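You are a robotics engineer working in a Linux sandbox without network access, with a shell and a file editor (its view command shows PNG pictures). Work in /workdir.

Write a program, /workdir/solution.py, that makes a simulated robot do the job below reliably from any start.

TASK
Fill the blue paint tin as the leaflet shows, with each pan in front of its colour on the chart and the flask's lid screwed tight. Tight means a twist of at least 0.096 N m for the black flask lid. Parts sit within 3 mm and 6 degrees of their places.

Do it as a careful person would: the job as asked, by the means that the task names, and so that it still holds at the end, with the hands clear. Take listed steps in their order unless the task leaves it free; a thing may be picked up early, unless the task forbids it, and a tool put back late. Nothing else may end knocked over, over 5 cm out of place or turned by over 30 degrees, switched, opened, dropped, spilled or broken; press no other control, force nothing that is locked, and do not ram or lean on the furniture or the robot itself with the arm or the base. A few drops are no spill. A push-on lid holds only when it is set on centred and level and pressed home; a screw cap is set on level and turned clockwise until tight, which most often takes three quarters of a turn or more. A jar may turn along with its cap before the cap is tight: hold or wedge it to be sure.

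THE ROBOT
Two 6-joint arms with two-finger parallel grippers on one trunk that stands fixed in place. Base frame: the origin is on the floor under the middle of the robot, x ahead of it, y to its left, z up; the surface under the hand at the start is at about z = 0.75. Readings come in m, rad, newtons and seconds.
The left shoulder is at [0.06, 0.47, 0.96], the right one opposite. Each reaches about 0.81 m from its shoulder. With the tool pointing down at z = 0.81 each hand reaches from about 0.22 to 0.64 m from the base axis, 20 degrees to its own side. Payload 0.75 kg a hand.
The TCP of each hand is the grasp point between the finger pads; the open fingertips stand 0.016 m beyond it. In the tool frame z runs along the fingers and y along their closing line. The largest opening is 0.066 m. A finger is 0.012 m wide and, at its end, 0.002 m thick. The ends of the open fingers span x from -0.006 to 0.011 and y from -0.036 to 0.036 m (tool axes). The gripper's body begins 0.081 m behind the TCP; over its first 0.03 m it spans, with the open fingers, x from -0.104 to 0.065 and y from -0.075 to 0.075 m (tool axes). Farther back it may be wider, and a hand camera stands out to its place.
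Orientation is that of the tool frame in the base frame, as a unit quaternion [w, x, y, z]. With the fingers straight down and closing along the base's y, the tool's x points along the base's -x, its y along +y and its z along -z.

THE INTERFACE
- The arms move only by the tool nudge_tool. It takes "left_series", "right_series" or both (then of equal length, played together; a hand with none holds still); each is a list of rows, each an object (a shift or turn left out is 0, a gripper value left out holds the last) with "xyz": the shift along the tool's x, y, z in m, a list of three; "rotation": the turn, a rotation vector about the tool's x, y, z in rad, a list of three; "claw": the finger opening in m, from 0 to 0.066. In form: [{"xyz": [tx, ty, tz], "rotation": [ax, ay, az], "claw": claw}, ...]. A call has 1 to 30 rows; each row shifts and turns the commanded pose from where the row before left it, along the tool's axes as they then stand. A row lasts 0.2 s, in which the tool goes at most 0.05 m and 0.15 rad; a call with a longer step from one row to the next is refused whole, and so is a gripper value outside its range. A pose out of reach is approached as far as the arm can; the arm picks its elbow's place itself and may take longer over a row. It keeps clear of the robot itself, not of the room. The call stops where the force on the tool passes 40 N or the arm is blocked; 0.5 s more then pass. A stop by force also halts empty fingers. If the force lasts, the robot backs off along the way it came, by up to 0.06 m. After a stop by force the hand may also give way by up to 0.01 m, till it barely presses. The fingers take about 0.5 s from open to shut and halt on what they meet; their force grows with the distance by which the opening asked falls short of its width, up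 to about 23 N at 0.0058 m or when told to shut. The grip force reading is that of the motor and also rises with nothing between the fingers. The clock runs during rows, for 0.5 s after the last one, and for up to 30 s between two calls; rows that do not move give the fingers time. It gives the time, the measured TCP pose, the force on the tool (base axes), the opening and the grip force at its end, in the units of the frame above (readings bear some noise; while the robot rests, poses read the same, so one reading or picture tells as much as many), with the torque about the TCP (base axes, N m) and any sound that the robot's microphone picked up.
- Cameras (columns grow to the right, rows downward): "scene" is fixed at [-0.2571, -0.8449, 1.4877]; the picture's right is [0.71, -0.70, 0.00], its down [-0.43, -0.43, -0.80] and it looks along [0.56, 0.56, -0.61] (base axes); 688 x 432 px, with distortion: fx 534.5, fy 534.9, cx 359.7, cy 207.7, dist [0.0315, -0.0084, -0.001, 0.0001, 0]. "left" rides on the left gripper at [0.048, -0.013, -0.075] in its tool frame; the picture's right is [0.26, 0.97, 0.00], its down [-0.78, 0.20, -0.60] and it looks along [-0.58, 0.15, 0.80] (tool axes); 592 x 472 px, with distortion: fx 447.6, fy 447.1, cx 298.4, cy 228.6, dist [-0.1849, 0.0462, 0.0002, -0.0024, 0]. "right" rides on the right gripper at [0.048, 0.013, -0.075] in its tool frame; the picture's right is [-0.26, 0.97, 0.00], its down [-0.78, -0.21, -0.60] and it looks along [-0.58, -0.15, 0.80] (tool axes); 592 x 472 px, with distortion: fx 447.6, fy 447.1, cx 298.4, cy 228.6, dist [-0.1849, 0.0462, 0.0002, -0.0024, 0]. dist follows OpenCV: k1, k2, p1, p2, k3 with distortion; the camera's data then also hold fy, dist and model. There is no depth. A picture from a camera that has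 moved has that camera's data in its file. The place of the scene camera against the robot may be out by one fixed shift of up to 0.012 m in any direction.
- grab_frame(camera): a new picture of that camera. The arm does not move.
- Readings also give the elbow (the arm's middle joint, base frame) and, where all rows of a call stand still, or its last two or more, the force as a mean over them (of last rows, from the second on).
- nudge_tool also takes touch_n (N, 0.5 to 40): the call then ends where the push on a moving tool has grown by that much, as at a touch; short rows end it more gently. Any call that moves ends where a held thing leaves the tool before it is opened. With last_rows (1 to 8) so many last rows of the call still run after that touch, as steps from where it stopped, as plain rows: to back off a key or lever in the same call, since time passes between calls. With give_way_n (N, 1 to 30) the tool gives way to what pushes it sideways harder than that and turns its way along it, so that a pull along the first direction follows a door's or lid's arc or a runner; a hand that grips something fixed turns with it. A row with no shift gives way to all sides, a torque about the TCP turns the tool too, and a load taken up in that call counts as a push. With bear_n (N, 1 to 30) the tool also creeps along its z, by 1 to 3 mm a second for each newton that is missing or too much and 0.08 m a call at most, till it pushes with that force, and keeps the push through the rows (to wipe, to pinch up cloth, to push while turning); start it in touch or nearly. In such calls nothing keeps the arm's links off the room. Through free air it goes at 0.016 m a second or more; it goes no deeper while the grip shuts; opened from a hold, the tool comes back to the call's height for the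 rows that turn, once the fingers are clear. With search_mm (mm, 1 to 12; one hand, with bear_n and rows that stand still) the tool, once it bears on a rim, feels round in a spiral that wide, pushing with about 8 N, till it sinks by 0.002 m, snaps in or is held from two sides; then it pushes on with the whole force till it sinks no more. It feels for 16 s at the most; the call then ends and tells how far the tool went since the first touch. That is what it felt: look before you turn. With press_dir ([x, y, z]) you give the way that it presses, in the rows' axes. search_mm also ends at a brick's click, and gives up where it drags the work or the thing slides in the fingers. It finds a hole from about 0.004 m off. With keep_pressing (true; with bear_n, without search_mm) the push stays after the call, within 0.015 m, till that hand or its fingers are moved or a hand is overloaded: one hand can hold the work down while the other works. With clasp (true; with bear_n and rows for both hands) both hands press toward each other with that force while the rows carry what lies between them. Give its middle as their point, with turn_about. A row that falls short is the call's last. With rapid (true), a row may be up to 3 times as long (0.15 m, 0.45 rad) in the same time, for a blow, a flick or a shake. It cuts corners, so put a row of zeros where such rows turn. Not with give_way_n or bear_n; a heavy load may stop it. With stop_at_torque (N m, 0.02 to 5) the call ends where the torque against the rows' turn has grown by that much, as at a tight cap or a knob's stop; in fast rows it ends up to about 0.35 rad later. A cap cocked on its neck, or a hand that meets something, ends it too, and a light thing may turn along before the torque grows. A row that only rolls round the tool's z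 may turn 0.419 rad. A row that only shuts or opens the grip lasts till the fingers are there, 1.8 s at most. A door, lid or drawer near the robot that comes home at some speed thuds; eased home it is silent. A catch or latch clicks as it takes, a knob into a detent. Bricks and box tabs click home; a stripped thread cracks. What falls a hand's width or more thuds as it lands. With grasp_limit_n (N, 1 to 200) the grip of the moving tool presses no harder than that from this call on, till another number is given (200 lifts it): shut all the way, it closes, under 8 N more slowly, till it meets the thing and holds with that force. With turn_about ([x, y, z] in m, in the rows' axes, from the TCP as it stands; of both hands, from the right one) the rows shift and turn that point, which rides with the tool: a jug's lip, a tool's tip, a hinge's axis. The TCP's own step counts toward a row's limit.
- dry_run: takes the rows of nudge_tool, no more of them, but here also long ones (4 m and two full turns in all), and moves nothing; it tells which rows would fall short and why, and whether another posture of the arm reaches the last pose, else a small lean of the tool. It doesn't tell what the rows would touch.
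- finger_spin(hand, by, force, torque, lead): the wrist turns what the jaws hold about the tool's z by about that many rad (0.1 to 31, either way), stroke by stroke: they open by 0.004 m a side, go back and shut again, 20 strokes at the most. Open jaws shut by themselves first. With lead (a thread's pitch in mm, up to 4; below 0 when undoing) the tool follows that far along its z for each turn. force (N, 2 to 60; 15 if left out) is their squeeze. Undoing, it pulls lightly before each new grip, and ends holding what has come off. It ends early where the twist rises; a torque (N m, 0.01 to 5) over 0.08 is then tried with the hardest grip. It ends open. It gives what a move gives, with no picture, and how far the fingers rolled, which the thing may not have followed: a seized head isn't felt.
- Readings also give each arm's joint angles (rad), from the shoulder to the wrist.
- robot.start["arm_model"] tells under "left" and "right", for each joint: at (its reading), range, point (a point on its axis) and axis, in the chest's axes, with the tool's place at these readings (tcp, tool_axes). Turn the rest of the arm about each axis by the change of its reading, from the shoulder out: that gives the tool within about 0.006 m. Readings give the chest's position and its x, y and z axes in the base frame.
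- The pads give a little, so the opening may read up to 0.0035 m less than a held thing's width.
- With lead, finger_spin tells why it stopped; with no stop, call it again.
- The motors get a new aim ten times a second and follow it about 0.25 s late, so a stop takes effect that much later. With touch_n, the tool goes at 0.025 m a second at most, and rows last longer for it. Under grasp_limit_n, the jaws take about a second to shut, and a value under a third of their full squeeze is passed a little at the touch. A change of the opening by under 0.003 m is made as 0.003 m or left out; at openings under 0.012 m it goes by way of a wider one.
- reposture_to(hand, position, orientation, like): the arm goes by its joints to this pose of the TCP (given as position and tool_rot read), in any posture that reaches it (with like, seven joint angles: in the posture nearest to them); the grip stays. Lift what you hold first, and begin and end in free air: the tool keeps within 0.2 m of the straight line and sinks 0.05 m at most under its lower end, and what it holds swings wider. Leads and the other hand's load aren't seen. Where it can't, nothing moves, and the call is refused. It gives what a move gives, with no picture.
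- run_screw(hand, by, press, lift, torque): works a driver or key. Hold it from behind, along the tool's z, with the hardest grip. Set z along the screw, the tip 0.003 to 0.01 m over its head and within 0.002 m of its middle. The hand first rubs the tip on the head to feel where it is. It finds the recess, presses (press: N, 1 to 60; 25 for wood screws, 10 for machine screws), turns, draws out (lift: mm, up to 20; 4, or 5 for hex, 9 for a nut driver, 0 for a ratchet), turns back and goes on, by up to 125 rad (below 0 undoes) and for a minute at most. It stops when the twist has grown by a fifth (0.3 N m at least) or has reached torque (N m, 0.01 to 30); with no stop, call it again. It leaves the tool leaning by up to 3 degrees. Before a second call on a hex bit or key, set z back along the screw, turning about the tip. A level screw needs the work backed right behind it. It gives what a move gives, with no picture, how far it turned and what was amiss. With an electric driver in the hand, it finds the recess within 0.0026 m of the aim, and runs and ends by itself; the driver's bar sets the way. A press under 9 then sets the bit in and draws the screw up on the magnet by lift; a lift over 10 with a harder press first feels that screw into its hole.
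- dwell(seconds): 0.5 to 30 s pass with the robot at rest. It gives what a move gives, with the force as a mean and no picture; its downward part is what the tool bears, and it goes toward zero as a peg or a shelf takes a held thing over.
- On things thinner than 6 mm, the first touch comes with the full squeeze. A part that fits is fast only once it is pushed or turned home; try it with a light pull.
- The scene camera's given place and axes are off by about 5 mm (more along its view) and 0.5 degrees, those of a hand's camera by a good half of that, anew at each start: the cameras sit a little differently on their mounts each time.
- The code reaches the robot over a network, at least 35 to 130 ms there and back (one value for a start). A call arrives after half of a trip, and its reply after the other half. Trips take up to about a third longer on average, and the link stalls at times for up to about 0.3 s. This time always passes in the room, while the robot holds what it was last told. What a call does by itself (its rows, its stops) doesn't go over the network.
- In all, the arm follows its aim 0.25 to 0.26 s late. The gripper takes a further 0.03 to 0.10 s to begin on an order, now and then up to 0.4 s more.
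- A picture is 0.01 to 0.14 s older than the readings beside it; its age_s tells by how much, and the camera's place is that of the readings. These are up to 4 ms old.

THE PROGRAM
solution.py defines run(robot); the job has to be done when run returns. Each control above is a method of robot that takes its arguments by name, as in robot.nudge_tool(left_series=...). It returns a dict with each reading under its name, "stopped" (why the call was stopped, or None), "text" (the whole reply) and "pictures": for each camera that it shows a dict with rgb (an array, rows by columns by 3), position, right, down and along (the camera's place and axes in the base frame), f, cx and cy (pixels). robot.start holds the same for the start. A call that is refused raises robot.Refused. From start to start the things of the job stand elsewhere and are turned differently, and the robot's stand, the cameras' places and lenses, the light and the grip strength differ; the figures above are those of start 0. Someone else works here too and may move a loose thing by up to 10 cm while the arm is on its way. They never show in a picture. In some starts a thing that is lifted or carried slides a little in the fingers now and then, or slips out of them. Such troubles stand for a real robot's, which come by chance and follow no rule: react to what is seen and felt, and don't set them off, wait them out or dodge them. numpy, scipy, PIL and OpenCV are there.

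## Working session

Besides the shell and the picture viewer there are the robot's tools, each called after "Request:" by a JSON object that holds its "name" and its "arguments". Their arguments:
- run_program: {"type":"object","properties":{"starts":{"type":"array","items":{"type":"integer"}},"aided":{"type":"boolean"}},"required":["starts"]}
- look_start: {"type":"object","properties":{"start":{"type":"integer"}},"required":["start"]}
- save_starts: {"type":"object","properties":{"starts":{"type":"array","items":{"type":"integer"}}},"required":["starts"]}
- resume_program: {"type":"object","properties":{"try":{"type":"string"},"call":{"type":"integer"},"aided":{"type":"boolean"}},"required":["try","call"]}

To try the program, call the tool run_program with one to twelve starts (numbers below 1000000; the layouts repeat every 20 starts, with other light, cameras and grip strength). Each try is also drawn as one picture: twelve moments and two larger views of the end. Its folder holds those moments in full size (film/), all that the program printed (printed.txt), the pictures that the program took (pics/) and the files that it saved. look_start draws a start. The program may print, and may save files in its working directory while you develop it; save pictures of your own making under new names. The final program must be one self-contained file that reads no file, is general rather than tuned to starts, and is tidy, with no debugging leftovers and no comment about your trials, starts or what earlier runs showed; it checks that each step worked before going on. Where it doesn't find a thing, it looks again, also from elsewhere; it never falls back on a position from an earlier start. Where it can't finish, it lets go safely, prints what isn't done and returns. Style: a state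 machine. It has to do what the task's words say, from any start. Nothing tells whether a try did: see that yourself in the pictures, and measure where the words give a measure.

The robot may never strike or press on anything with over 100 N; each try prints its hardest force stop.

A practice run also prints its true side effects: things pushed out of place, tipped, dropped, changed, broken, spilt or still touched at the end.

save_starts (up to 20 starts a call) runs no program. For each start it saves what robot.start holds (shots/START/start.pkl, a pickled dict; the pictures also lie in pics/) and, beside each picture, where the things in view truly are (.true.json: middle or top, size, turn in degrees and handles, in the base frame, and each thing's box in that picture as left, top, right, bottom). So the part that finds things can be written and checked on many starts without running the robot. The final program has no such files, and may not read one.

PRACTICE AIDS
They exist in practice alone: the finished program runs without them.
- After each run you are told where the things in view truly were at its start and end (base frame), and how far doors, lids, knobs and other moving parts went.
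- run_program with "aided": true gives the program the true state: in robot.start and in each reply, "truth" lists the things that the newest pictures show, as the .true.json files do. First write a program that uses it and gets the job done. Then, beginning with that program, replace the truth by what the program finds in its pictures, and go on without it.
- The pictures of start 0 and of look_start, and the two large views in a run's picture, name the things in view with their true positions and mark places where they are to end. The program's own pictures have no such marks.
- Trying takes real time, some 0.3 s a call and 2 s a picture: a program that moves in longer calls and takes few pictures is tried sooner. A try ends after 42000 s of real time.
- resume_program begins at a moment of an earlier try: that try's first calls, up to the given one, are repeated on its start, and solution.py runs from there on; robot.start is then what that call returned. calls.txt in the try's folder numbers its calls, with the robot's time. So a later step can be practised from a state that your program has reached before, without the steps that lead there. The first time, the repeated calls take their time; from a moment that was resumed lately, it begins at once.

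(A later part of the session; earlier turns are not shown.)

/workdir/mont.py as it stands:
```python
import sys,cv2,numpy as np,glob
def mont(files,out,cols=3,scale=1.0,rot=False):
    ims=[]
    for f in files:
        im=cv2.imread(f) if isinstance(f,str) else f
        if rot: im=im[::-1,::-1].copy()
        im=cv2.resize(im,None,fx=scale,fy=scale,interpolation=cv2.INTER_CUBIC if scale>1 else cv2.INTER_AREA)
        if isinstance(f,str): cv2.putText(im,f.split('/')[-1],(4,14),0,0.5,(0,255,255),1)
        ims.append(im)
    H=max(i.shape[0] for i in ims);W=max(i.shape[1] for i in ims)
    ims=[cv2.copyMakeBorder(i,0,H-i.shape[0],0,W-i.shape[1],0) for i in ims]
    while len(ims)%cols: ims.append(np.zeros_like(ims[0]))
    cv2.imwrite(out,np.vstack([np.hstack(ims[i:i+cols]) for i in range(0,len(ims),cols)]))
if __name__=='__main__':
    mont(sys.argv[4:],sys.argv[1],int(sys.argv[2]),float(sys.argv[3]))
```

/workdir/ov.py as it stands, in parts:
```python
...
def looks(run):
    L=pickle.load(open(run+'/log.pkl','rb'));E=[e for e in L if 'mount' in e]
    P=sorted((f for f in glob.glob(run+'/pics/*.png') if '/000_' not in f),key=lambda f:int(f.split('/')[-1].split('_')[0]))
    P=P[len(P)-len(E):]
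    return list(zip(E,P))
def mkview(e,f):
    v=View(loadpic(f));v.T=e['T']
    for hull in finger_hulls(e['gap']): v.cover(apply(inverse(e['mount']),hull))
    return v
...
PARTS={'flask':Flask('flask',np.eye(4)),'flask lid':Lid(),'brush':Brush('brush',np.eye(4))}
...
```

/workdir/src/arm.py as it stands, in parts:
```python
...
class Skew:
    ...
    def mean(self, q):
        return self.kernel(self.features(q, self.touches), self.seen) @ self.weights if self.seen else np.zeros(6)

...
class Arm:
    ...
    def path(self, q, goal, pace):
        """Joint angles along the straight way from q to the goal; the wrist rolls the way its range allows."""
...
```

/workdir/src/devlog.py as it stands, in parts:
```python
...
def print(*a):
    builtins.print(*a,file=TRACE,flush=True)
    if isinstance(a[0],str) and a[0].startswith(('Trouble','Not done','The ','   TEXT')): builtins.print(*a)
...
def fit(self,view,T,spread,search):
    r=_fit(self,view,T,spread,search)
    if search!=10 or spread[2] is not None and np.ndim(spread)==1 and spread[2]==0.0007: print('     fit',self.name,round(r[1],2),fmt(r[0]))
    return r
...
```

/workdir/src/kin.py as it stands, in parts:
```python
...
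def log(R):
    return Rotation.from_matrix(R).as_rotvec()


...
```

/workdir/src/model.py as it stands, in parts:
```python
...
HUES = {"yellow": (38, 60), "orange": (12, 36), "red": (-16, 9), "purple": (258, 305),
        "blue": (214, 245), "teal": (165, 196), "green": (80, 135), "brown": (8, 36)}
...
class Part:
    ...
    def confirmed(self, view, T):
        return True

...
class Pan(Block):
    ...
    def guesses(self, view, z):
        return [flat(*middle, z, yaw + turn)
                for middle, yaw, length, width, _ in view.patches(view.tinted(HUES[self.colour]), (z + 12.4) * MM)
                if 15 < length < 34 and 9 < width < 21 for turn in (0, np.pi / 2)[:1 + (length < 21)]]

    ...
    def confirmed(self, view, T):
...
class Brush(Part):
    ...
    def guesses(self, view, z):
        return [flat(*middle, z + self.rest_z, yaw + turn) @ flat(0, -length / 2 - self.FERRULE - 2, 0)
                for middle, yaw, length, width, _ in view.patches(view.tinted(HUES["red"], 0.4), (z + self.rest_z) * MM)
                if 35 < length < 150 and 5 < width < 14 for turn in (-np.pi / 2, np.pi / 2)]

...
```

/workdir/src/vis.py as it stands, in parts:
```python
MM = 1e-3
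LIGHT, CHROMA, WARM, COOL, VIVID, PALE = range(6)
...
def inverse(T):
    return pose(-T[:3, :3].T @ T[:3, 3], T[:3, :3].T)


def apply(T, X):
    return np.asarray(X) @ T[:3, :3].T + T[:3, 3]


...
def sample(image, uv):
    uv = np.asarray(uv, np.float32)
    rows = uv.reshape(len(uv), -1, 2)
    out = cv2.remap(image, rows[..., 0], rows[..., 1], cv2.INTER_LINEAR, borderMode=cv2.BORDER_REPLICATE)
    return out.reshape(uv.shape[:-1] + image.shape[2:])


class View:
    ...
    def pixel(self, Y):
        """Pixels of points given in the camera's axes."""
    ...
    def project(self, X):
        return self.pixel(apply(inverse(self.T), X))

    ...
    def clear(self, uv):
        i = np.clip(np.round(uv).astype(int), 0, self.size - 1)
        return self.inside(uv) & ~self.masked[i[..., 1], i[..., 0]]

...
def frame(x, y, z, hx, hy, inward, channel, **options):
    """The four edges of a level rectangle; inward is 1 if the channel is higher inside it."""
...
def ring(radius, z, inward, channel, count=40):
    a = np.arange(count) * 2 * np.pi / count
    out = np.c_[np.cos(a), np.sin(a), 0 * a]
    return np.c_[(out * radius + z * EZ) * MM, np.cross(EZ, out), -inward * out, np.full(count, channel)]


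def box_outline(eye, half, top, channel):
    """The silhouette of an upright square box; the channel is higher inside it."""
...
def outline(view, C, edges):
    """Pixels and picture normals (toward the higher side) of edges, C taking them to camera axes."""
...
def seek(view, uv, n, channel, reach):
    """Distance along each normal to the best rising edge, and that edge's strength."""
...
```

```bash
cd /workdir && cat ov.py; cat dev.py; grep -n "seen \[" runs/021_start7/trace.txt | grep flask | head -20; sed -n 400,470p runs/021_start6/trace.txt
```

```text
from dev import *
from mont import mont
loadsrc(globals(),'kin','vis','model','arm','find')
np.set_printoptions(precision=1,suppress=True,linewidth=220)
def fmt(T): return None if T is None else np.r_[T[:3,3]/MM,np.degrees(log(T[:3,:3]))]
def looks(run):
    L=pickle.load(open(run+'/log.pkl','rb'));E=[e for e in L if 'mount' in e]
    P=sorted((f for f in glob.glob(run+'/pics/*.png') if '/000_' not in f),key=lambda f:int(f.split('/')[-1].split('_')[0]))
    P=P[len(P)-len(E):]
    return list(zip(E,P))
def mkview(e,f):
    v=View(loadpic(f));v.T=e['T']
    for hull in finger_hulls(e['gap']): v.cover(apply(inverse(e['mount']),hull))
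    return v
def draw(v,items,s=2,gain=1.0):
    im=np.clip((v.rgb*gain)**0.8*255,0,255).astype(np.uint8)[...,::-1];im=cv2.resize(im,None,fx=s,fy=s,interpolation=cv2.INTER_CUBIC)
    for T,model in items:
        C=inverse(v.T)@T;e=model(inverse(C)[:3,3]);e=e[v.clear(v.pixel(apply(C,e[:,:3])))]
        if not len(e): continue
        uv,n=outline(v,C,e);off,st=seek(v,uv,n,e[:,9],3)
        for p,o,t in zip(uv,off,st):
            ok=abs(o)<1.2 and t>0.018
            cv2.circle(im,tuple(np.round((p+0.5)*s-0.5).astype(int).tolist()),2 if s>1.5 else 1,(0,255,0) if ok else (0,0,255),-1)
    return im
PARTS={'flask':Flask('flask',np.eye(4)),'flask lid':Lid(),'brush':Brush('brush',np.eye(4))}
for c,y in zip(HUES,WELL_YS): PARTS[c+' pan']=Pan(c,y)
if __name__=='__main__':
    LK=looks(sys.argv[1]);ims=[]
    for k in map(int,sys.argv[2:]):
        e,f=LK[k-1];v=mkview(e,f);items=[(np.eye(4),tin_model)]
        if k<len(LK) and e['held'] is not None:
            h=LK[k][0]['held'] if LK[k][0]['held'] is not None else e['held']
            items.append((v.T@inverse(e['mount'])@h,PARTS[e['part']].edges));print(k,f,'held',fmt(h))
        ims.append(draw(v,items,1.6))
    mont(ims,'v/c.png',2)
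import json,pickle,numpy as np,cv2,glob
from scipy.spatial.transform import Rotation as Rot
np.set_printoptions(precision=4,suppress=True,linewidth=200)
def loadpic(f):
    d=json.load(open(f.replace('.png','.json')))
    d={k:(np.array(v) if isinstance(v,list) else v) for k,v in d.items()}
    d['rgb']=cv2.imread(f)[:,:,::-1].copy()
    return d
def campose(d):
    R=np.stack([d['right'],d['down'],d['along']],1); u,s,v=np.linalg.svd(R)
    return u@v,np.array(d['position'],float)
def proj(d,R,p,X):
    Y=(np.asarray(X,float)-p)@R
    x=Y[...,0]/Y[...,2];y=Y[...,1]/Y[...,2];k1,k2,p1,p2,k3=d['dist']
    r2=x*x+y*y;g=1+k1*r2+k2*r2*r2
    return np.stack([d['f']*(x*g+2*p1*x*y+p2*(r2+2*x*x))+d['cx'],d['fy']*(y*g+p1*(r2+2*y*y)+2*p2*x*y)+d['cy']],-1)
def zoom(f,box,s,out,grid=20):
    im=cv2.imread(f) if isinstance(f,str) else f
    x0,y0,x1,y1=box
    z=cv2.resize(im[y0:y1,x0:x1],None,fx=s,fy=s,interpolation=cv2.INTER_CUBIC)
    if out: cv2.imwrite(out,z)
    return z
import sys; sys.path.insert(0,'/workdir/src')
def plot(panels,out,cols=3,W=420,H=280):
    ims=[]
    cl=[(200,0,0),(0,0,220),(0,150,0),(150,0,150),(0,150,200),(0,0,0)]
    for title,series in panels:
        im=np.full((H,W,3),255,np.uint8)
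        X=np.concatenate([np.asarray(s[0],float) for s in series]);Y=np.concatenate([np.asarray(s[1],float) for s in series])
        x0,x1,y0,y1=X.min(),X.max()+1e-9,Y.min(),Y.max()+1e-9
        f=lambda x,y:(int(50+(x-x0)/(x1-x0)*(W-60)),int(H-20-(y-y0)/(y1-y0)*(H-45)))
        for t in np.linspace(0,1,5):
            y=y0+t*(y1-y0);cv2.line(im,f(x0,y),f(x1,y),(225,225,225));cv2.putText(im,f'{y:.3g}',(0,f(x0,y)[1]+4),0,0.38,(0,0,0))
            x=x0+t*(x1-x0);cv2.line(im,f(x,y0),f(x,y1),(225,225,225));cv2.putText(im,f'{x:.3g}',(f(x,y0)[0]-14,H-5),0,0.38,(0,0,0))
        for k,s in enumerate(series):
            P=[f(x,y) for x,y in zip(s[0],s[1])]
            if len(s)<3:
                for a,b in zip(P,P[1:]):cv2.line(im,a,b,cl[k%6],1,cv2.LINE_AA)
            for a in P:cv2.circle(im,a,2,cl[k%6],-1)
        cv2.putText(im,title,(60,14),0,0.5,(0,0,0));ims.append(im)
    while len(ims)%cols: ims.append(np.full((H,W,3),255,np.uint8))
    cv2.imwrite(out,np.vstack([np.hstack(ims[i:i+cols]) for i in range(0,len(ims),cols)]))
def loadsrc(g,*names):
    for n in names: exec(compile(open(f'/workdir/src/{n}.py').read(),f'/workdir/src/{n}.py','exec'),g)
def overlay(v,polys,centre,half=70,s=5,gain=1.0):
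    """polys: list of (Nx3 points in m, closed); crop about the 3D centre"""
    c=v.project(np.array(centre)[None])[0];x0,y0=int(c[0]-half),int(c[1]-half)
    im=np.clip((v.rgb*gain)**0.8*255,0,255).astype(np.uint8)[...,::-1]
    im=cv2.copyMakeBorder(im,400,400,400,400,0)[y0+400:y0+400+2*half,x0+400:x0+400+2*half]
    im=cv2.resize(im,None,fx=s,fy=s,interpolation=cv2.INTER_CUBIC)
    cl=[(0,255,255),(0,255,0),(255,0,255),(0,0,255),(255,255,0),(255,128,0)]
    for k,P in enumerate(polys):
        uv=(v.project(P)-[x0,y0]+0.5)*s-0.5
        for p in uv: cv2.circle(im,(int(round(p[0])),int(round(p[1]))),1,cl[k%6],-1)
    return im
def parfit(g,views,fn,p0,sig,reaches=(10,6,4,3,2,2),verbose=True):
    """fn(p,view,eye_world)->(T,edges): fits p"""
    p=np.array(p0,float);p0=p.copy();sig=np.array(sig,float)
    for reach in reaches:
        A=[];b=[];W=[];stat=[]
        for i,v in enumerate(views):
            T,e=fn(p,i,v.T[:3,3]);C=g['inverse'](v.T)@T
            keep=v.clear(v.pixel(g['apply'](C,e[:,:3])))
            if keep.sum()<3: continue
            uv,n=g['outline'](v,C,e[keep]);off,st=g['seek'](v,uv,n,e[keep,9],reach)
            J=[]
            for k in range(len(p)):
                q=p.copy();q[k]+=1e-4*max(sig[k],1e-3);T2,e2=fn(q,i,v.T[:3,3])
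                if len(e2)!=len(e): J.append(0*off);continue
                J.append(np.sum((v.project(g['apply'](T2,e2[keep,:3]))-uv)*n,1)/(q[k]-p[k]))
            tr=np.clip((st-0.012)/0.06,0,1);sc=max(0.6,0.3*reach)
            A.append(np.array(J).T);b.append(off);W.append(tr/(1+(off/sc)**2)**2);stat.append((keep.sum(),round(np.mean((abs(off)<1.2)&(tr>0.1)),2),round(np.median(abs(off)),2)))
        A=np.vstack(A);b=np.concatenate(b);W=np.concatenate(W)
        H=A.T@(A*W[:,None])+np.diag(1/sig**2)
        p+=np.linalg.solve(H,A.T@(W*b)-(p-p0)/sig**2)
    if verbose: print('p',p,'\nsd',np.sqrt(np.diag(np.linalg.inv(H))),'\n',[tuple(float(x) for x in s) for s in stat])
    return p
12:     seen [('yellow pan', [-16, -241, 0]), ('red pan', [42, -165, -3]), ('blue pan', [-19, -165, -3]), ('brown pan', [43, -226, -7]), ('flask', [115, -175, 2]), ('flask lid', [124, -232, 3])]
232:     seen [('brown pan', [43, -226, -1]), ('flask', [9, 53, 7]), ('flask lid', [128, -234, -1])]
298:     seen [('flask', [204, 84, 14])]
317:     seen [('flask lid', [129, -233, -1])]
327:     seen [('flask', [118, -177, 1])]
332:     seen [('flask', [118, -175, 0]), ('flask lid', [128, -232, 0])]
362:     seen [('flask lid', [128, -234, 0])]
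     fit flask lid 0.93 [ -36.8 -151.3   52.7   -0.2    0.2  -90. ]
     fit flask lid 0.93 [ -36.8 -151.3   52.7   -0.3    0.4  -90. ]
SET_DOWN flask lid
     move 10 [ 0.7 -0.6 -0.9 -0.9  0.7  0.5] q3 1.43
   look 92 right False [0. 0. 0. 0. 0. 0.] t 463.3
     fit flask lid 0.91 [ -37.4 -152.6    4.2   -0.1    0.   -90. ]
     fit flask lid 0.89 [ -37.4 -152.6    4.2   -0.5    0.5  -90. ]
     move 3 [ 0.5 -0.2 -0.2 -1.6  0.8  1.2] q3 1.43
RELEASE flask lid
   look 93 right False [0. 0. 0. 0. 0. 0.] t 467.8
     fit flask lid 0.96 [ -37.7 -152.2    0.3   -0.4   -0.4  -89.9]
PLAN flask lid left cost 0.0 tilt 0 final
PICK flask lid
   look 94 left True [ 0.   1.4 -0.5  2.1 -0.1 -2.6] t 479.9
     fit flask lid 1.0 [ -35.9 -152.5    0.3   -0.6   -0.    90.1]
     seen []
     move 10 [ 0.9 -1.   1.2 -4.9 -0.6  0.8] q3 1.40
   look 95 left False [0. 0. 0. 0. 0. 0.] t 481.9
     fit flask lid 0.98 [ -35.9 -152.4   -0.4   -0.3   -0.2   90. ]
     move 10 [-0.8  3.6 -2.6 11.6  3.8  2.8] q3 1.41
     move 10 [ 0.4 -0.9  0.2 -1.9 -0.4 -1.4] q3 1.40
     gap 26.7 held [-0.   0.1 -0.5 -0.1 -0.   0. ]
CARRY flask lid
   look 96 left True [ 0.8 -0.6  1.1 -2.6 -0.5  4.2] t 491.1
     fit flask lid 0.9 [  2.1 -93.1  53.2  -0.3  -0.1   0.3]
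     fit flask lid 0.9 [  2.  -93.1  53.2  -0.7  -0.1   0.3]
CAP flask lid
     move 8 [-0.9  0.5  0.2  3.   2.4 -1.6] q3 1.60
     move 8 [-0.1  0.9 -0.4  3.   0.7  2.1] q3 1.60
   look 97 left True [ 0.1 -0.1 -0.3 -0.1  0.1  0.3] t 494.1
     fit flask lid 0.9 [  0.  -92.   44.3   0.1   0.    0.1]
     fit flask lid 0.9 [  0.  -92.1  44.3  -0.4   0.    0.1]
     move 2 [ 0.1 -0.4  2.2 -2.5  0.6  1.6] q3 1.61
   look 98 left True [0.2 0.1 0.3 0.1 0.3 0.9] t 496.7
     fit flask lid 0.88 [  0.3 -93.1  35.5  -0.1   0.    0.1]
     fit flask lid 0.88 [  0.3 -93.1  35.5  -0.3   0.    0.1]
TURN flask lid
     twists [ 7. 17. 11.  9.  6. 15. 20. 21. 23. 12. 18. 15.] 12 [   0.7  -94.9   34.6    0.    -0.6 -139.7]
REGRIP flask lid
     move 10 [-0.7 -1.1 -0.1 -0.7  2.4  0.4] q3 1.61
   look 99 left True [-0.4  0.6 -0.2  0.3 -0.4 -3.4] t 522.6
TURN flask lid
     twists [21. 23. 12. 18. 15. 20. 13. 10. 20. 18. 18. 18. 10.  6.] 21 [   1.   -94.3   32.2   -0.2   -0.7 -134.9]
REGRIP flask lid
     move 10 [-1.5 -0.4  0.5  1.8  4.7 -0.7] q3 1.60
   look 100 left True [ 0.   0.2 -0.  -0.  -0.1 -0.8] t 546.3
     move 10 [-0.3 -0.3  0.5 -0.3 -0.8 -1.1] q3 1.61
TURN flask lid
     twists [18. 18. 18. 10.  6.  7. 16.  6.  9. 19. 20. 20. 18. 15.] 30 [   0.9  -94.4   32.1   -0.    -0.7 -134.8]
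REGRIP flask lid
     move 10 [ 0.4  0.3  0.1 -0.6  0.4  4.5] q3 1.61
   look 101 left True [-0.4  0.2 -0.1  0.  -0.  -1.5] t 571.6
TURN flask lid
     twists [20. 18. 15. 11. 13. 18. 14.  6. 11.  8. 22.  8.  6. 23.] 41 [   0.5  -94.8   31.9    0.    -0.6 -144.5]
REGRIP flask lid
     move 10 [-1.2 -1.1  0.7  1.5  3.6  0.3] q3 1.60
   look 102 left True [-0.1  0.8  0.1 -0.   0.  -0.5] t 598.2
TURN flask lid
     twists [ 6. 23.  8. 12. 13. 16. 22. 13. 19.  8. 14.  7. 10. 11.] 53 [   0.9  -94.6   31.5    0.    -0.6 -139.9]
REGRIP flask lid
     move 10 [ 0.  -0.5  0.2 -2.8 -0.4  1.1] q3 1.60
   look 103 left True [-0.2  0.4  0.  -0.1 -0.   0.5] t 625.3
TURN flask lid
     twists [22. 13. 19.  8. 14.  7. 10. 11. 32. 27. 31. 25. 40. 65.] 59 [ -0.5 -94.2  31.3  -0.4   0.2 -38.3]
RELEASE flask lid
   look 104 left True [0.1 0.9 0.6 0.6 0.5 2.2] t 637.8
     fit flask lid 0.79 [  0.1 -92.4  30.8  -0.2  -0.1 -38.3]
INSPECT None
   look 105 left True [-0.2  0.   0.1 -0.5  0.9  3. ] t 642.2
     fit yellow pan 1.0 [ 15.1 100.5  16.4  -0.3   0.2  -0.2]
     fit orange pan 1.0 [15.2 78.  16.4 -0.2  0.2  0. ]
```

```bash
cd /workdir && python3 ov.py runs/021_start6 84 88 89 97 && cp v/c.png v/a.png && python3 ov.py runs/021_start7 52 65 68 69; grep -n -B3 "9, 53, 7" runs/021_start7/trace.txt
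```

```text
84 runs/021_start6/pics/281_right.png held [  -0.9    0.     5.4 -127.1  127.1   -0.3]
88 runs/021_start6/pics/292_right.png held [   0.4   -0.     9.5  127.2 -127.2   -0.2]
89 runs/021_start6/pics/295_right.png held [   0.4   -0.     9.5  127.2 -127.2   -0.2]
97 runs/021_start6/pics/322_left.png held [  0.1   0.1   5.7 127.2 127.2   0.1]
229-PICK brown pan
230-   look 53 right True [ 1.4 -1.4 -1.   4.6  1.9  1.3] t 237.8
231-     fit brown pan 1.0 [  43.2 -226.2   -1.6   -1.    -0.2    6. ]
232:     seen [('brown pan', [43, -226, -1]), ('flask', [9, 53, 7]), ('flask lid', [128, -234, -1])]
```

View /workdir/v/a.png

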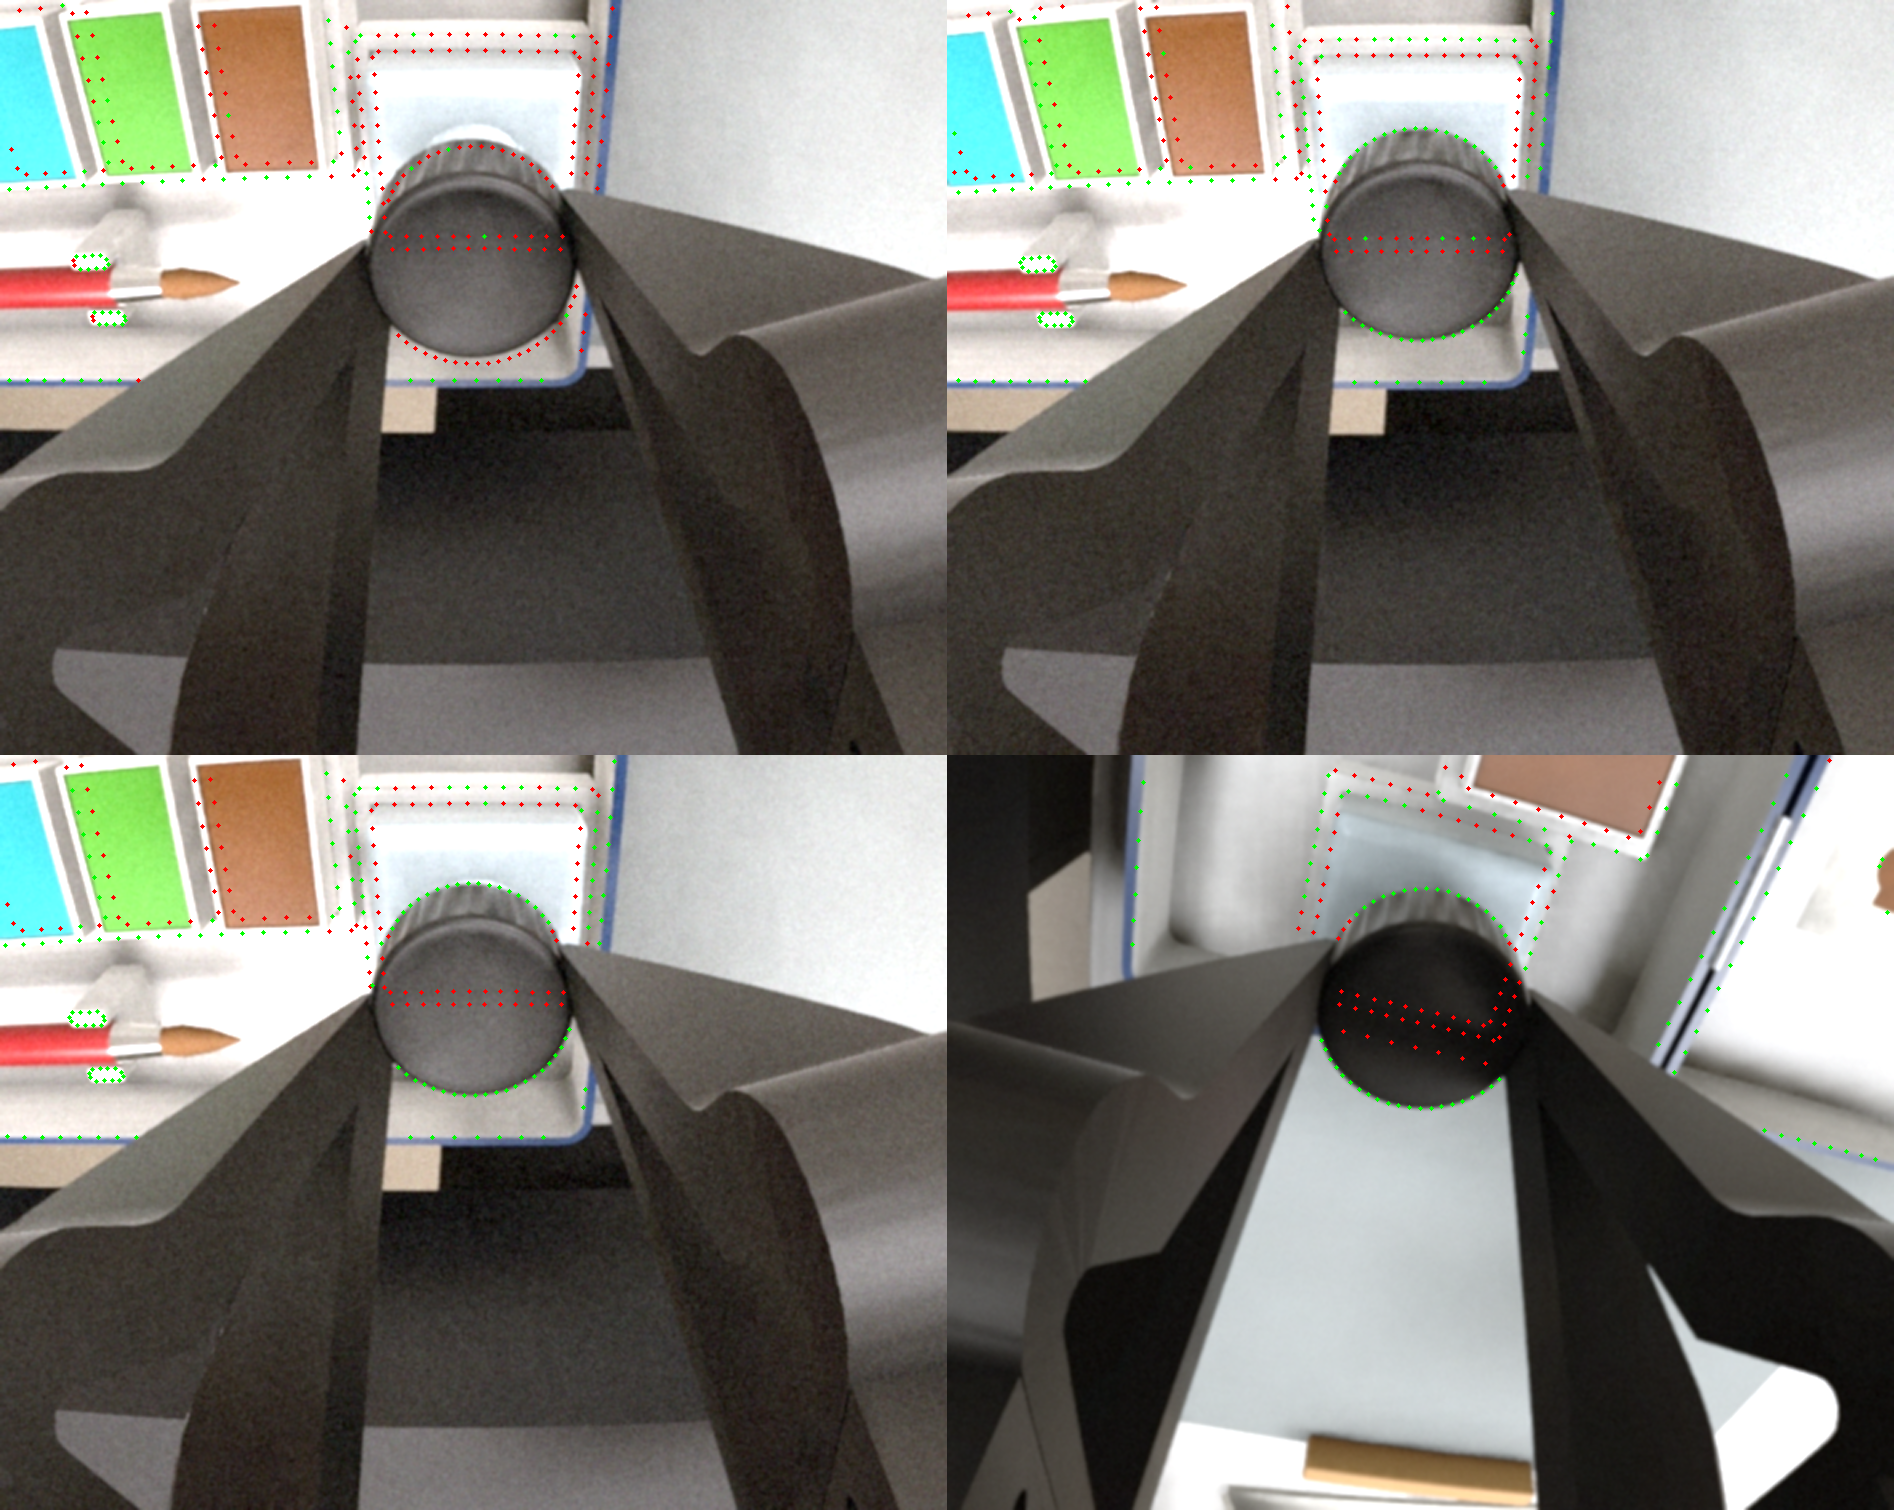

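View /workdir/v/c.png

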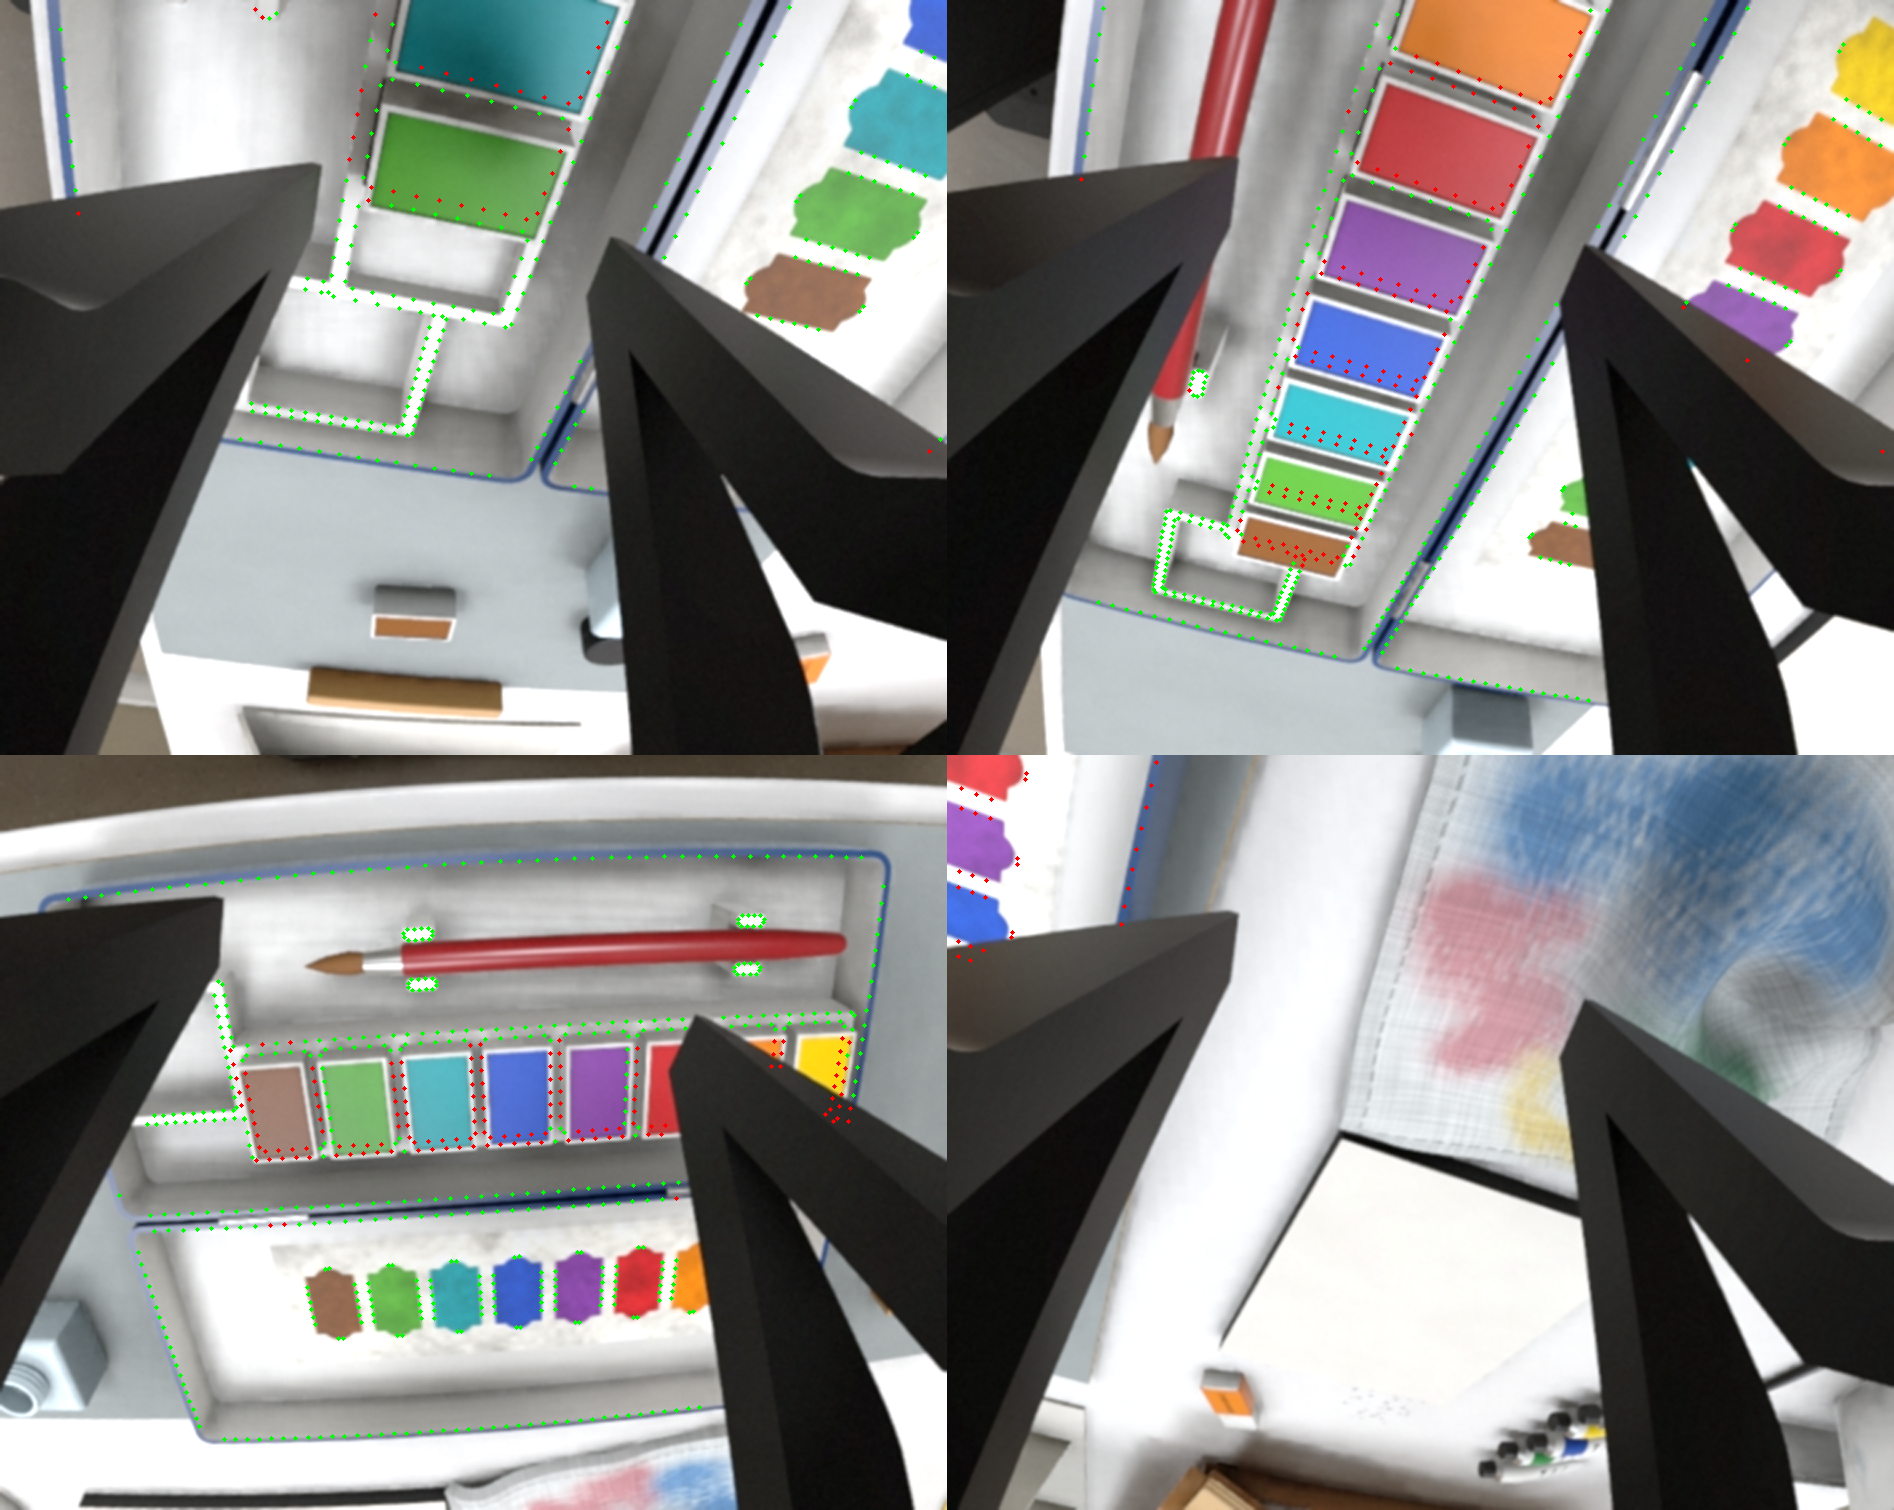

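```bash
cd /workdir && ls runs | tr '\n' ' '; cat > t12.py <<'E'
from ov import *
import os
from multiprocessing import Pool
def order():
    return [c+' pan' for c in HUES]+['brush','flask','flask lid']
def ringshare(v,T,e):
    C=inverse(v.T)@T;e=e[v.clear(v.pixel(apply(C,e[:,:3])))]
    if len(e)<3: return 0,0
    uv,n=outline(v,C,e);off,st=seek(v,uv,n,e[:,9],2);ok=(abs(off)<1.2)&(st>0.018)
    return ok.mean(),len(e)
def job(run):
    out=[]
    for k,(e,f) in enumerate(looks(run)):
        v=mkview(e,f)
        for name in ('flask','flask lid'):
            p=PARTS[name]
            for z in (0,10,20):
              for G in p.guesses(v,z):
                d=np.linalg.norm(G[:3,3]-v.T[:3,3])
                if d>0.36: continue
                T,share=p.fit(v,G,[0.006,0.006,0.004,0.02,0.02,0.25],10)
                if T is None or not p.confirmed(v,T): continue
                r=dict(run=run,k=k+1,f=f,name=name,z=z,T=T,share=share,d=d,part=e['part'],held=e['held'] is not None,VT=v.T)
                if name=='flask':
                    r['ring']=ringshare(v,T,ring(7.48,36,-1,LIGHT));r['box']=ringshare(v,T,box_outline(inverse(inverse(v.T)@T)[:3,3],17.85,23.9,COOL))
                    uv=v.project(apply(T,frame(0,0,24,14,14,1,0,spacing=3)[:,:3]));uv=uv[v.clear(uv)]
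                    r['hsv']=sample(v.hsv,uv) if len(uv) else None;r['cool']=sample(v.channels[COOL],uv) if len(uv) else None
                out.append(r)
    return out
if __name__=='__main__':
    runs=[r for r in sorted(glob.glob('runs/01[67]_*')+glob.glob('runs/021_*')) if os.path.exists(r+'/log.pkl')]
    with Pool(2) as P: R=sum(P.map(job,runs,1),[])
    pickle.dump(R,open('fp.pkl','wb'));print(len(R))
E
time OMP_NUM_THREADS=1 OPENBLAS_NUM_THREADS=1 python3 t12.py
```

```text
002_start2 003_start2 004_start2 005_start2 006_start2 007_start2 008_start2 009_start2 010_start2 011_start2 012_start2 013_start2 014_start2 015_start2 016_start1 016_start2 016_start4 017_start0 017_start10 017_start3 017_start5 017_start6 017_start7 017_start8 017_start9 018_start8 019_start8 020_start17 021_start11 021_start6 021_start7 021_start8 577
real	5m32.355s
user	10m18.737s
sys	0m4.152s
```

```bash
cd /workdir && cat > t13.py <<'E'
from ov import *
R=pickle.load(open('fp.pkl','rb'))
np.set_printoptions(precision=2)
from collections import defaultdict
for name in ('flask','flask lid'):
    print(name)
    G=defaultdict(list)
    for r in R:
        if r['name']==name and not (r['held'] and r['part']==name): G[r['run']].append(r)
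    for run,rs in G.items():
        cl=[]
        for r in rs:
            p=r['T'][:3,3]/MM
            for c in cl:
                if np.linalg.norm(c[0][:2]-p[:2])<18: c[1].append(r);break
            else: cl.append((p,[r]))
        for p,c in cl:
            best={}
            for r in c:
                if r['k'] not in best or r['share']>best[r['k']]['share']: best[r['k']]=r
            b=list(best.values())
            s=' '.join('%d:%.2f'%(r['k'],r['share'])+('/r%.2f/b%.2f/s%.2f'%(r['ring'][0],r['box'][0],np.median(r['hsv'][:,1]) if r['hsv'] is not None else -1) if name=='flask' else '') for r in b[:7])
            print('  ',run[5:],p.round().astype(int),len(b),s)
E
python3 t13.py
```

```text
flask
   016_start1 [ 115 -175    0] 6 5:0.95/r1.00/b0.91/s0.12 6:0.97/r1.00/b0.96/s0.13 8:0.93/r1.00/b0.89/s0.12 35:0.94/r1.00/b0.90/s0.11 83:0.96/r1.00/b0.94/s0.13 84:0.84/r1.00/b0.76/s0.12
   016_start1 [   9 -175    9] 1 33:0.73/r0.00/b0.69/s-1.00
   016_start1 [  0 -93   4] 1 88:0.74/r0.95/b0.64/s0.11
   016_start2 [ 115 -175    1] 9 5:1.00/r1.00/b1.00/s0.13 22:0.65/r0.00/b0.64/s0.15 24:0.66/r0.00/b0.66/s0.11 26:0.63/r0.00/b0.63/s-1.00 29:0.64/r0.00/b0.64/s0.15 31:0.69/r0.00/b0.69/s0.14 38:0.68/r0.00/b0.66/s0.08
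   016_start2 [ 104 -151   17] 5 21:0.66/r0.00/b0.65/s0.07 22:0.82/r0.00/b0.82/s-1.00 29:0.74/r0.00/b0.72/s-1.00 31:0.79/r0.00/b0.79/s-1.00 33:0.66/r0.00/b0.66/s0.06
   016_start2 [  95 -125   27] 2 25:0.78/r0.00/b0.76/s-1.00 34:0.68/r0.00/b0.68/s-1.00
   016_start2 [ 125 -195   -7] 1 72:0.61/r1.00/b0.41/s0.13
   016_start2 [  0 -93   4] 1 108:0.76/r1.00/b0.64/s0.12
   016_start4 [ 117 -175    0] 4 5:0.95/r1.00/b0.93/s0.13 8:0.88/r1.00/b0.83/s0.11 28:0.99/r1.00/b0.98/s0.11 81:0.80/r1.00/b0.68/s0.10
   016_start4 [   3 -141    4] 2 17:0.67/r0.38/b0.88/s0.05 19:0.63/r0.55/b0.68/s0.06
   016_start4 [ 16 -14  14] 1 68:0.65/r0.90/b0.53/s0.10
   016_start4 [16 27  4] 2 69:0.73/r0.90/b0.66/s0.35 92:0.61/r0.72/b0.52/s0.50
   017_start0 [ 114 -175    2] 5 5:0.97/r1.00/b0.96/s0.14 17:0.64/r0.88/b0.57/s0.13 18:0.94/r1.00/b0.92/s0.12 66:0.88/r1.00/b0.82/s0.13 67:0.76/r1.00/b0.66/s0.12
   017_start0 [  94 -123   27] 1 15:0.72/r0.00/b0.72/s-1.00
   017_start0 [  0 -93   4] 1 71:0.79/r1.00/b0.70/s0.11
   017_start10 [ 103 -178    0] 8 4:1.00/r1.00/b1.00/s0.13 5:1.00/r1.00/b1.00/s0.13 18:0.85/r1.00/b0.78/s0.12 31:0.89/r1.00/b0.84/s0.12 32:0.93/r1.00/b0.90/s0.13 33:0.82/r1.00/b0.74/s0.11 62:1.00/r1.00/b1.00/s0.11
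   017_start10 [  0 -93   4] 1 67:0.78/r0.97/b0.70/s0.11
   017_start3 [ 115 -176    1] 6 2:0.85/r0.65/b0.98/s0.14 5:0.99/r1.00/b0.99/s0.13 18:0.82/r1.00/b0.74/s0.13 19:0.94/r1.00/b0.90/s0.12 85:1.00/r1.00/b1.00/s0.13 86:1.00/r1.00/b1.00/s0.14
   017_start3 [  0 -93   5] 1 90:0.75/r0.97/b0.64/s0.11
   017_start5 [ 103 -163    0] 5 5:0.89/r1.00/b0.86/s0.14 8:0.98/r1.00/b0.98/s0.12 26:0.86/r1.00/b0.78/s0.13 73:0.89/r1.00/b0.82/s0.12 74:0.78/r1.00/b0.68/s0.12
   017_start5 [ 126 -201   -4] 1 41:0.71/r0.00/b0.71/s0.17
   017_start5 [16 26  4] 1 62:0.65/r0.60/b0.68/s0.39
   017_start6 [ 115 -176    2] 4 1:0.95/r0.85/b0.99/s0.12 2:0.84/r0.65/b0.95/s0.12 5:0.96/r1.00/b0.94/s0.12 15:0.82/r0.00/b0.82/s0.16
   017_start6 [ 104 -151   17] 1 14:0.71/r0.00/b0.71/s0.06
   017_start7 [ 116 -177    0] 4 2:0.87/r0.80/b0.90/s0.14 5:0.90/r0.82/b0.93/s0.14 16:0.62/r0.93/b0.48/s0.13 23:0.68/r0.72/b0.66/s0.12
   017_start7 [ 101 -137   10] 1 14:0.60/r0.82/b0.46/s0.12
   017_start7 [10 49  7] 1 53:0.73/r0.00/b0.73/s0.02
   017_start7 [11 23 18] 1 53:0.79/r0.00/b0.77/s-1.00
   017_start8 [ 116 -176    1] 13 2:0.91/r0.78/b0.98/s0.14 3:0.81/r0.68/b0.87/s0.15 6:0.99/r1.00/b0.99/s0.14 9:0.88/r1.00/b0.82/s0.14 12:0.88/r1.00/b0.83/s0.15 15:0.94/r1.00/b0.90/s0.14 18:0.95/r1.00/b0.93/s0.15
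   017_start9 [ 117 -178   -2] 4 2:0.96/r1.00/b0.94/s0.14 17:0.74/r1.00/b0.64/s0.14 78:0.98/r1.00/b0.96/s0.13 79:0.95/r1.00/b0.92/s0.13
   017_start9 [  0 -93   4] 1 83:0.67/r0.82/b0.59/s0.11
   021_start11 [ 115 -176    1] 7 1:0.97/r1.00/b0.94/s0.12 2:0.93/r1.00/b0.88/s0.12 3:0.85/r0.82/b0.86/s0.12 6:0.94/r1.00/b0.91/s0.13 48:0.94/r0.86/b0.96/s0.11 83:1.00/r1.00/b1.00/s0.12 84:0.94/r1.00/b0.91/s0.13
   021_start11 [ 103 -150   18] 2 24:0.69/r0.00/b0.69/s-1.00 29:0.73/r0.00/b0.73/s0.11
   021_start11 [  0 -93   4] 1 88:0.71/r0.88/b0.63/s0.13
   021_start6 [ 115 -176    2] 7 1:0.94/r0.82/b0.99/s0.12 2:0.81/r0.70/b0.89/s0.12 5:1.00/r1.00/b1.00/s0.12 11:0.78/r1.00/b0.69/s0.12 20:0.76/r0.00/b0.76/s0.13 76:0.98/r1.00/b0.97/s0.12 77:0.94/r1.00/b0.91/s0.13
   021_start6 [ 105 -153   16] 2 19:0.78/r0.00/b0.78/s0.11 20:0.76/r0.00/b0.79/s-1.00
   021_start6 [21 47 -4] 1 68:0.64/r0.60/b0.66/s0.53
   021_start6 [  0 -93   4] 4 81:0.72/r0.93/b0.62/s0.13 85:0.82/r1.00/b0.76/s0.13 87:0.82/r1.00/b0.73/s0.14 90:0.71/r1.00/b0.57/s0.13
   021_start7 [ 115 -175    1] 6 2:0.83/r0.70/b0.89/s0.14 5:0.89/r1.00/b0.86/s0.14 22:0.62/r0.89/b0.53/s0.13 79:0.84/r1.00/b0.77/s0.15 80:0.95/r1.00/b0.92/s0.14 81:0.95/r1.00/b0.93/s0.14
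   021_start7 [ 100 -134   10] 1 14:0.62/r0.85/b0.47/s0.13
   021_start7 [ 9 53  7] 1 53:0.62/r0.00/b0.62/s0.05
   021_start7 [10 25 18] 1 53:0.65/r0.00/b0.65/s-1.00
   021_start7 [204  84  14] 1 68:0.81/r0.00/b0.84/s0.35
   021_start7 [  0 -92   4] 1 85:0.76/r0.95/b0.68/s0.13
   021_start8 [ 111 -167   19] 15 1:0.60/r0.53/b0.69/s0.14 2:0.88/r0.72/b0.94/s0.14 3:0.82/r0.68/b0.88/s0.15 6:1.00/r1.00/b1.00/s0.14 11:0.81/r1.00/b0.71/s0.07 12:0.92/r1.00/b0.86/s0.12 24:0.94/r1.00/b0.91/s0.12
   021_start8 [  0 -93   5] 1 88:0.75/r0.97/b0.64/s0.11
flask lid
   016_start1 [ 131 -241    3] 5 6:1.00 8:1.00 9:0.97 89:0.98 90:0.91
   016_start1 [ 110 -238   20] 1 8:0.73
   016_start2 [ 113 -245    3] 9 5:1.00 81:0.91 84:0.84 90:0.86 91:0.89 103:1.00 104:0.98
   016_start2 [  3 -97  25] 1 118:0.84
   016_start4 [  99 -256    2] 13 5:1.00 8:1.00 9:1.00 58:1.00 59:1.00 60:1.00 61:1.00
   016_start4 [  81 -249   23] 1 5:0.71
   017_start0 [  94 -235    3] 21 5:1.00 6:0.98 26:1.00 27:1.00 28:1.00 29:1.00 38:1.00
   017_start0 [  85 -206   11] 3 44:0.70 46:0.77 47:0.71
   017_start0 [  3 -98  24] 1 82:0.82
   017_start10 [ 109 -243    9] 5 5:1.00 62:1.00 63:1.00 68:0.98 69:0.96
   017_start10 [  4 -99  22] 1 77:0.77
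   017_start3 [ 122 -246    3] 6 5:1.00 6:1.00 7:1.00 85:0.98 91:0.98 92:0.98
   017_start5 [ 113 -245    2] 11 5:1.00 8:1.00 9:1.00 10:1.00 51:0.74 54:0.82 57:0.89
   017_start5 [  89 -238   14] 1 9:0.80
   017_start5 [  4 -94   4] 3 18:0.73 23:0.76 94:0.77
   017_start6 [ 113 -243    9] 6 1:1.00 5:1.00 38:0.95 39:0.93 41:0.82 47:0.86
   017_start6 [ 118 -174    1] 1 20:0.71
   017_start7 [ 124 -231    3] 1 5:1.00
   017_start8 [ 127 -232    3] 11 6:1.00 9:1.00 12:1.00 15:1.00 18:1.00 21:1.00 24:1.00
   017_start8 [ 107 -229   20] 1 12:0.75
   017_start9 [  76 -220   -1] 1 5:1.00
   017_start9 [300  88  15] 1 7:0.93
   017_start9 [ 113 -241    2] 9 50:0.83 51:0.88 53:0.84 59:0.88 60:1.00 61:1.00 78:0.98
   021_start11 [ 110 -230    9] 12 1:1.00 6:1.00 7:1.00 8:1.00 9:1.00 10:0.75 11:1.00
   021_start11 [  87 -227   11] 2 8:0.73 10:0.72
   021_start11 [ 103 -182    2] 1 11:0.71
   021_start11 [  9 -96  10] 1 14:0.70
   021_start11 [ 102 -211   10] 1 70:0.71
   021_start6 [ 112 -243   10] 12 1:1.00 5:1.00 6:1.00 7:1.00 48:0.95 49:0.97 51:0.84
   021_start6 [  46 -183   18] 1 21:0.96
   021_start6 [  40 -152   28] 1 21:1.00
   021_start7 [ 124 -232    3] 6 5:1.00 53:0.91 74:1.00 80:1.00 86:0.98 87:0.95
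   021_start7 [   4 -423   -5] 1 36:0.71
   021_start7 [ 105 -215   21] 1 74:0.77
   021_start8 [ 127 -232    3] 7 6:1.00 7:0.98 8:1.00 71:0.98 83:1.00 89:0.98 90:0.96
   021_start8 [ 106 -229    9] 1 8:0.71
```

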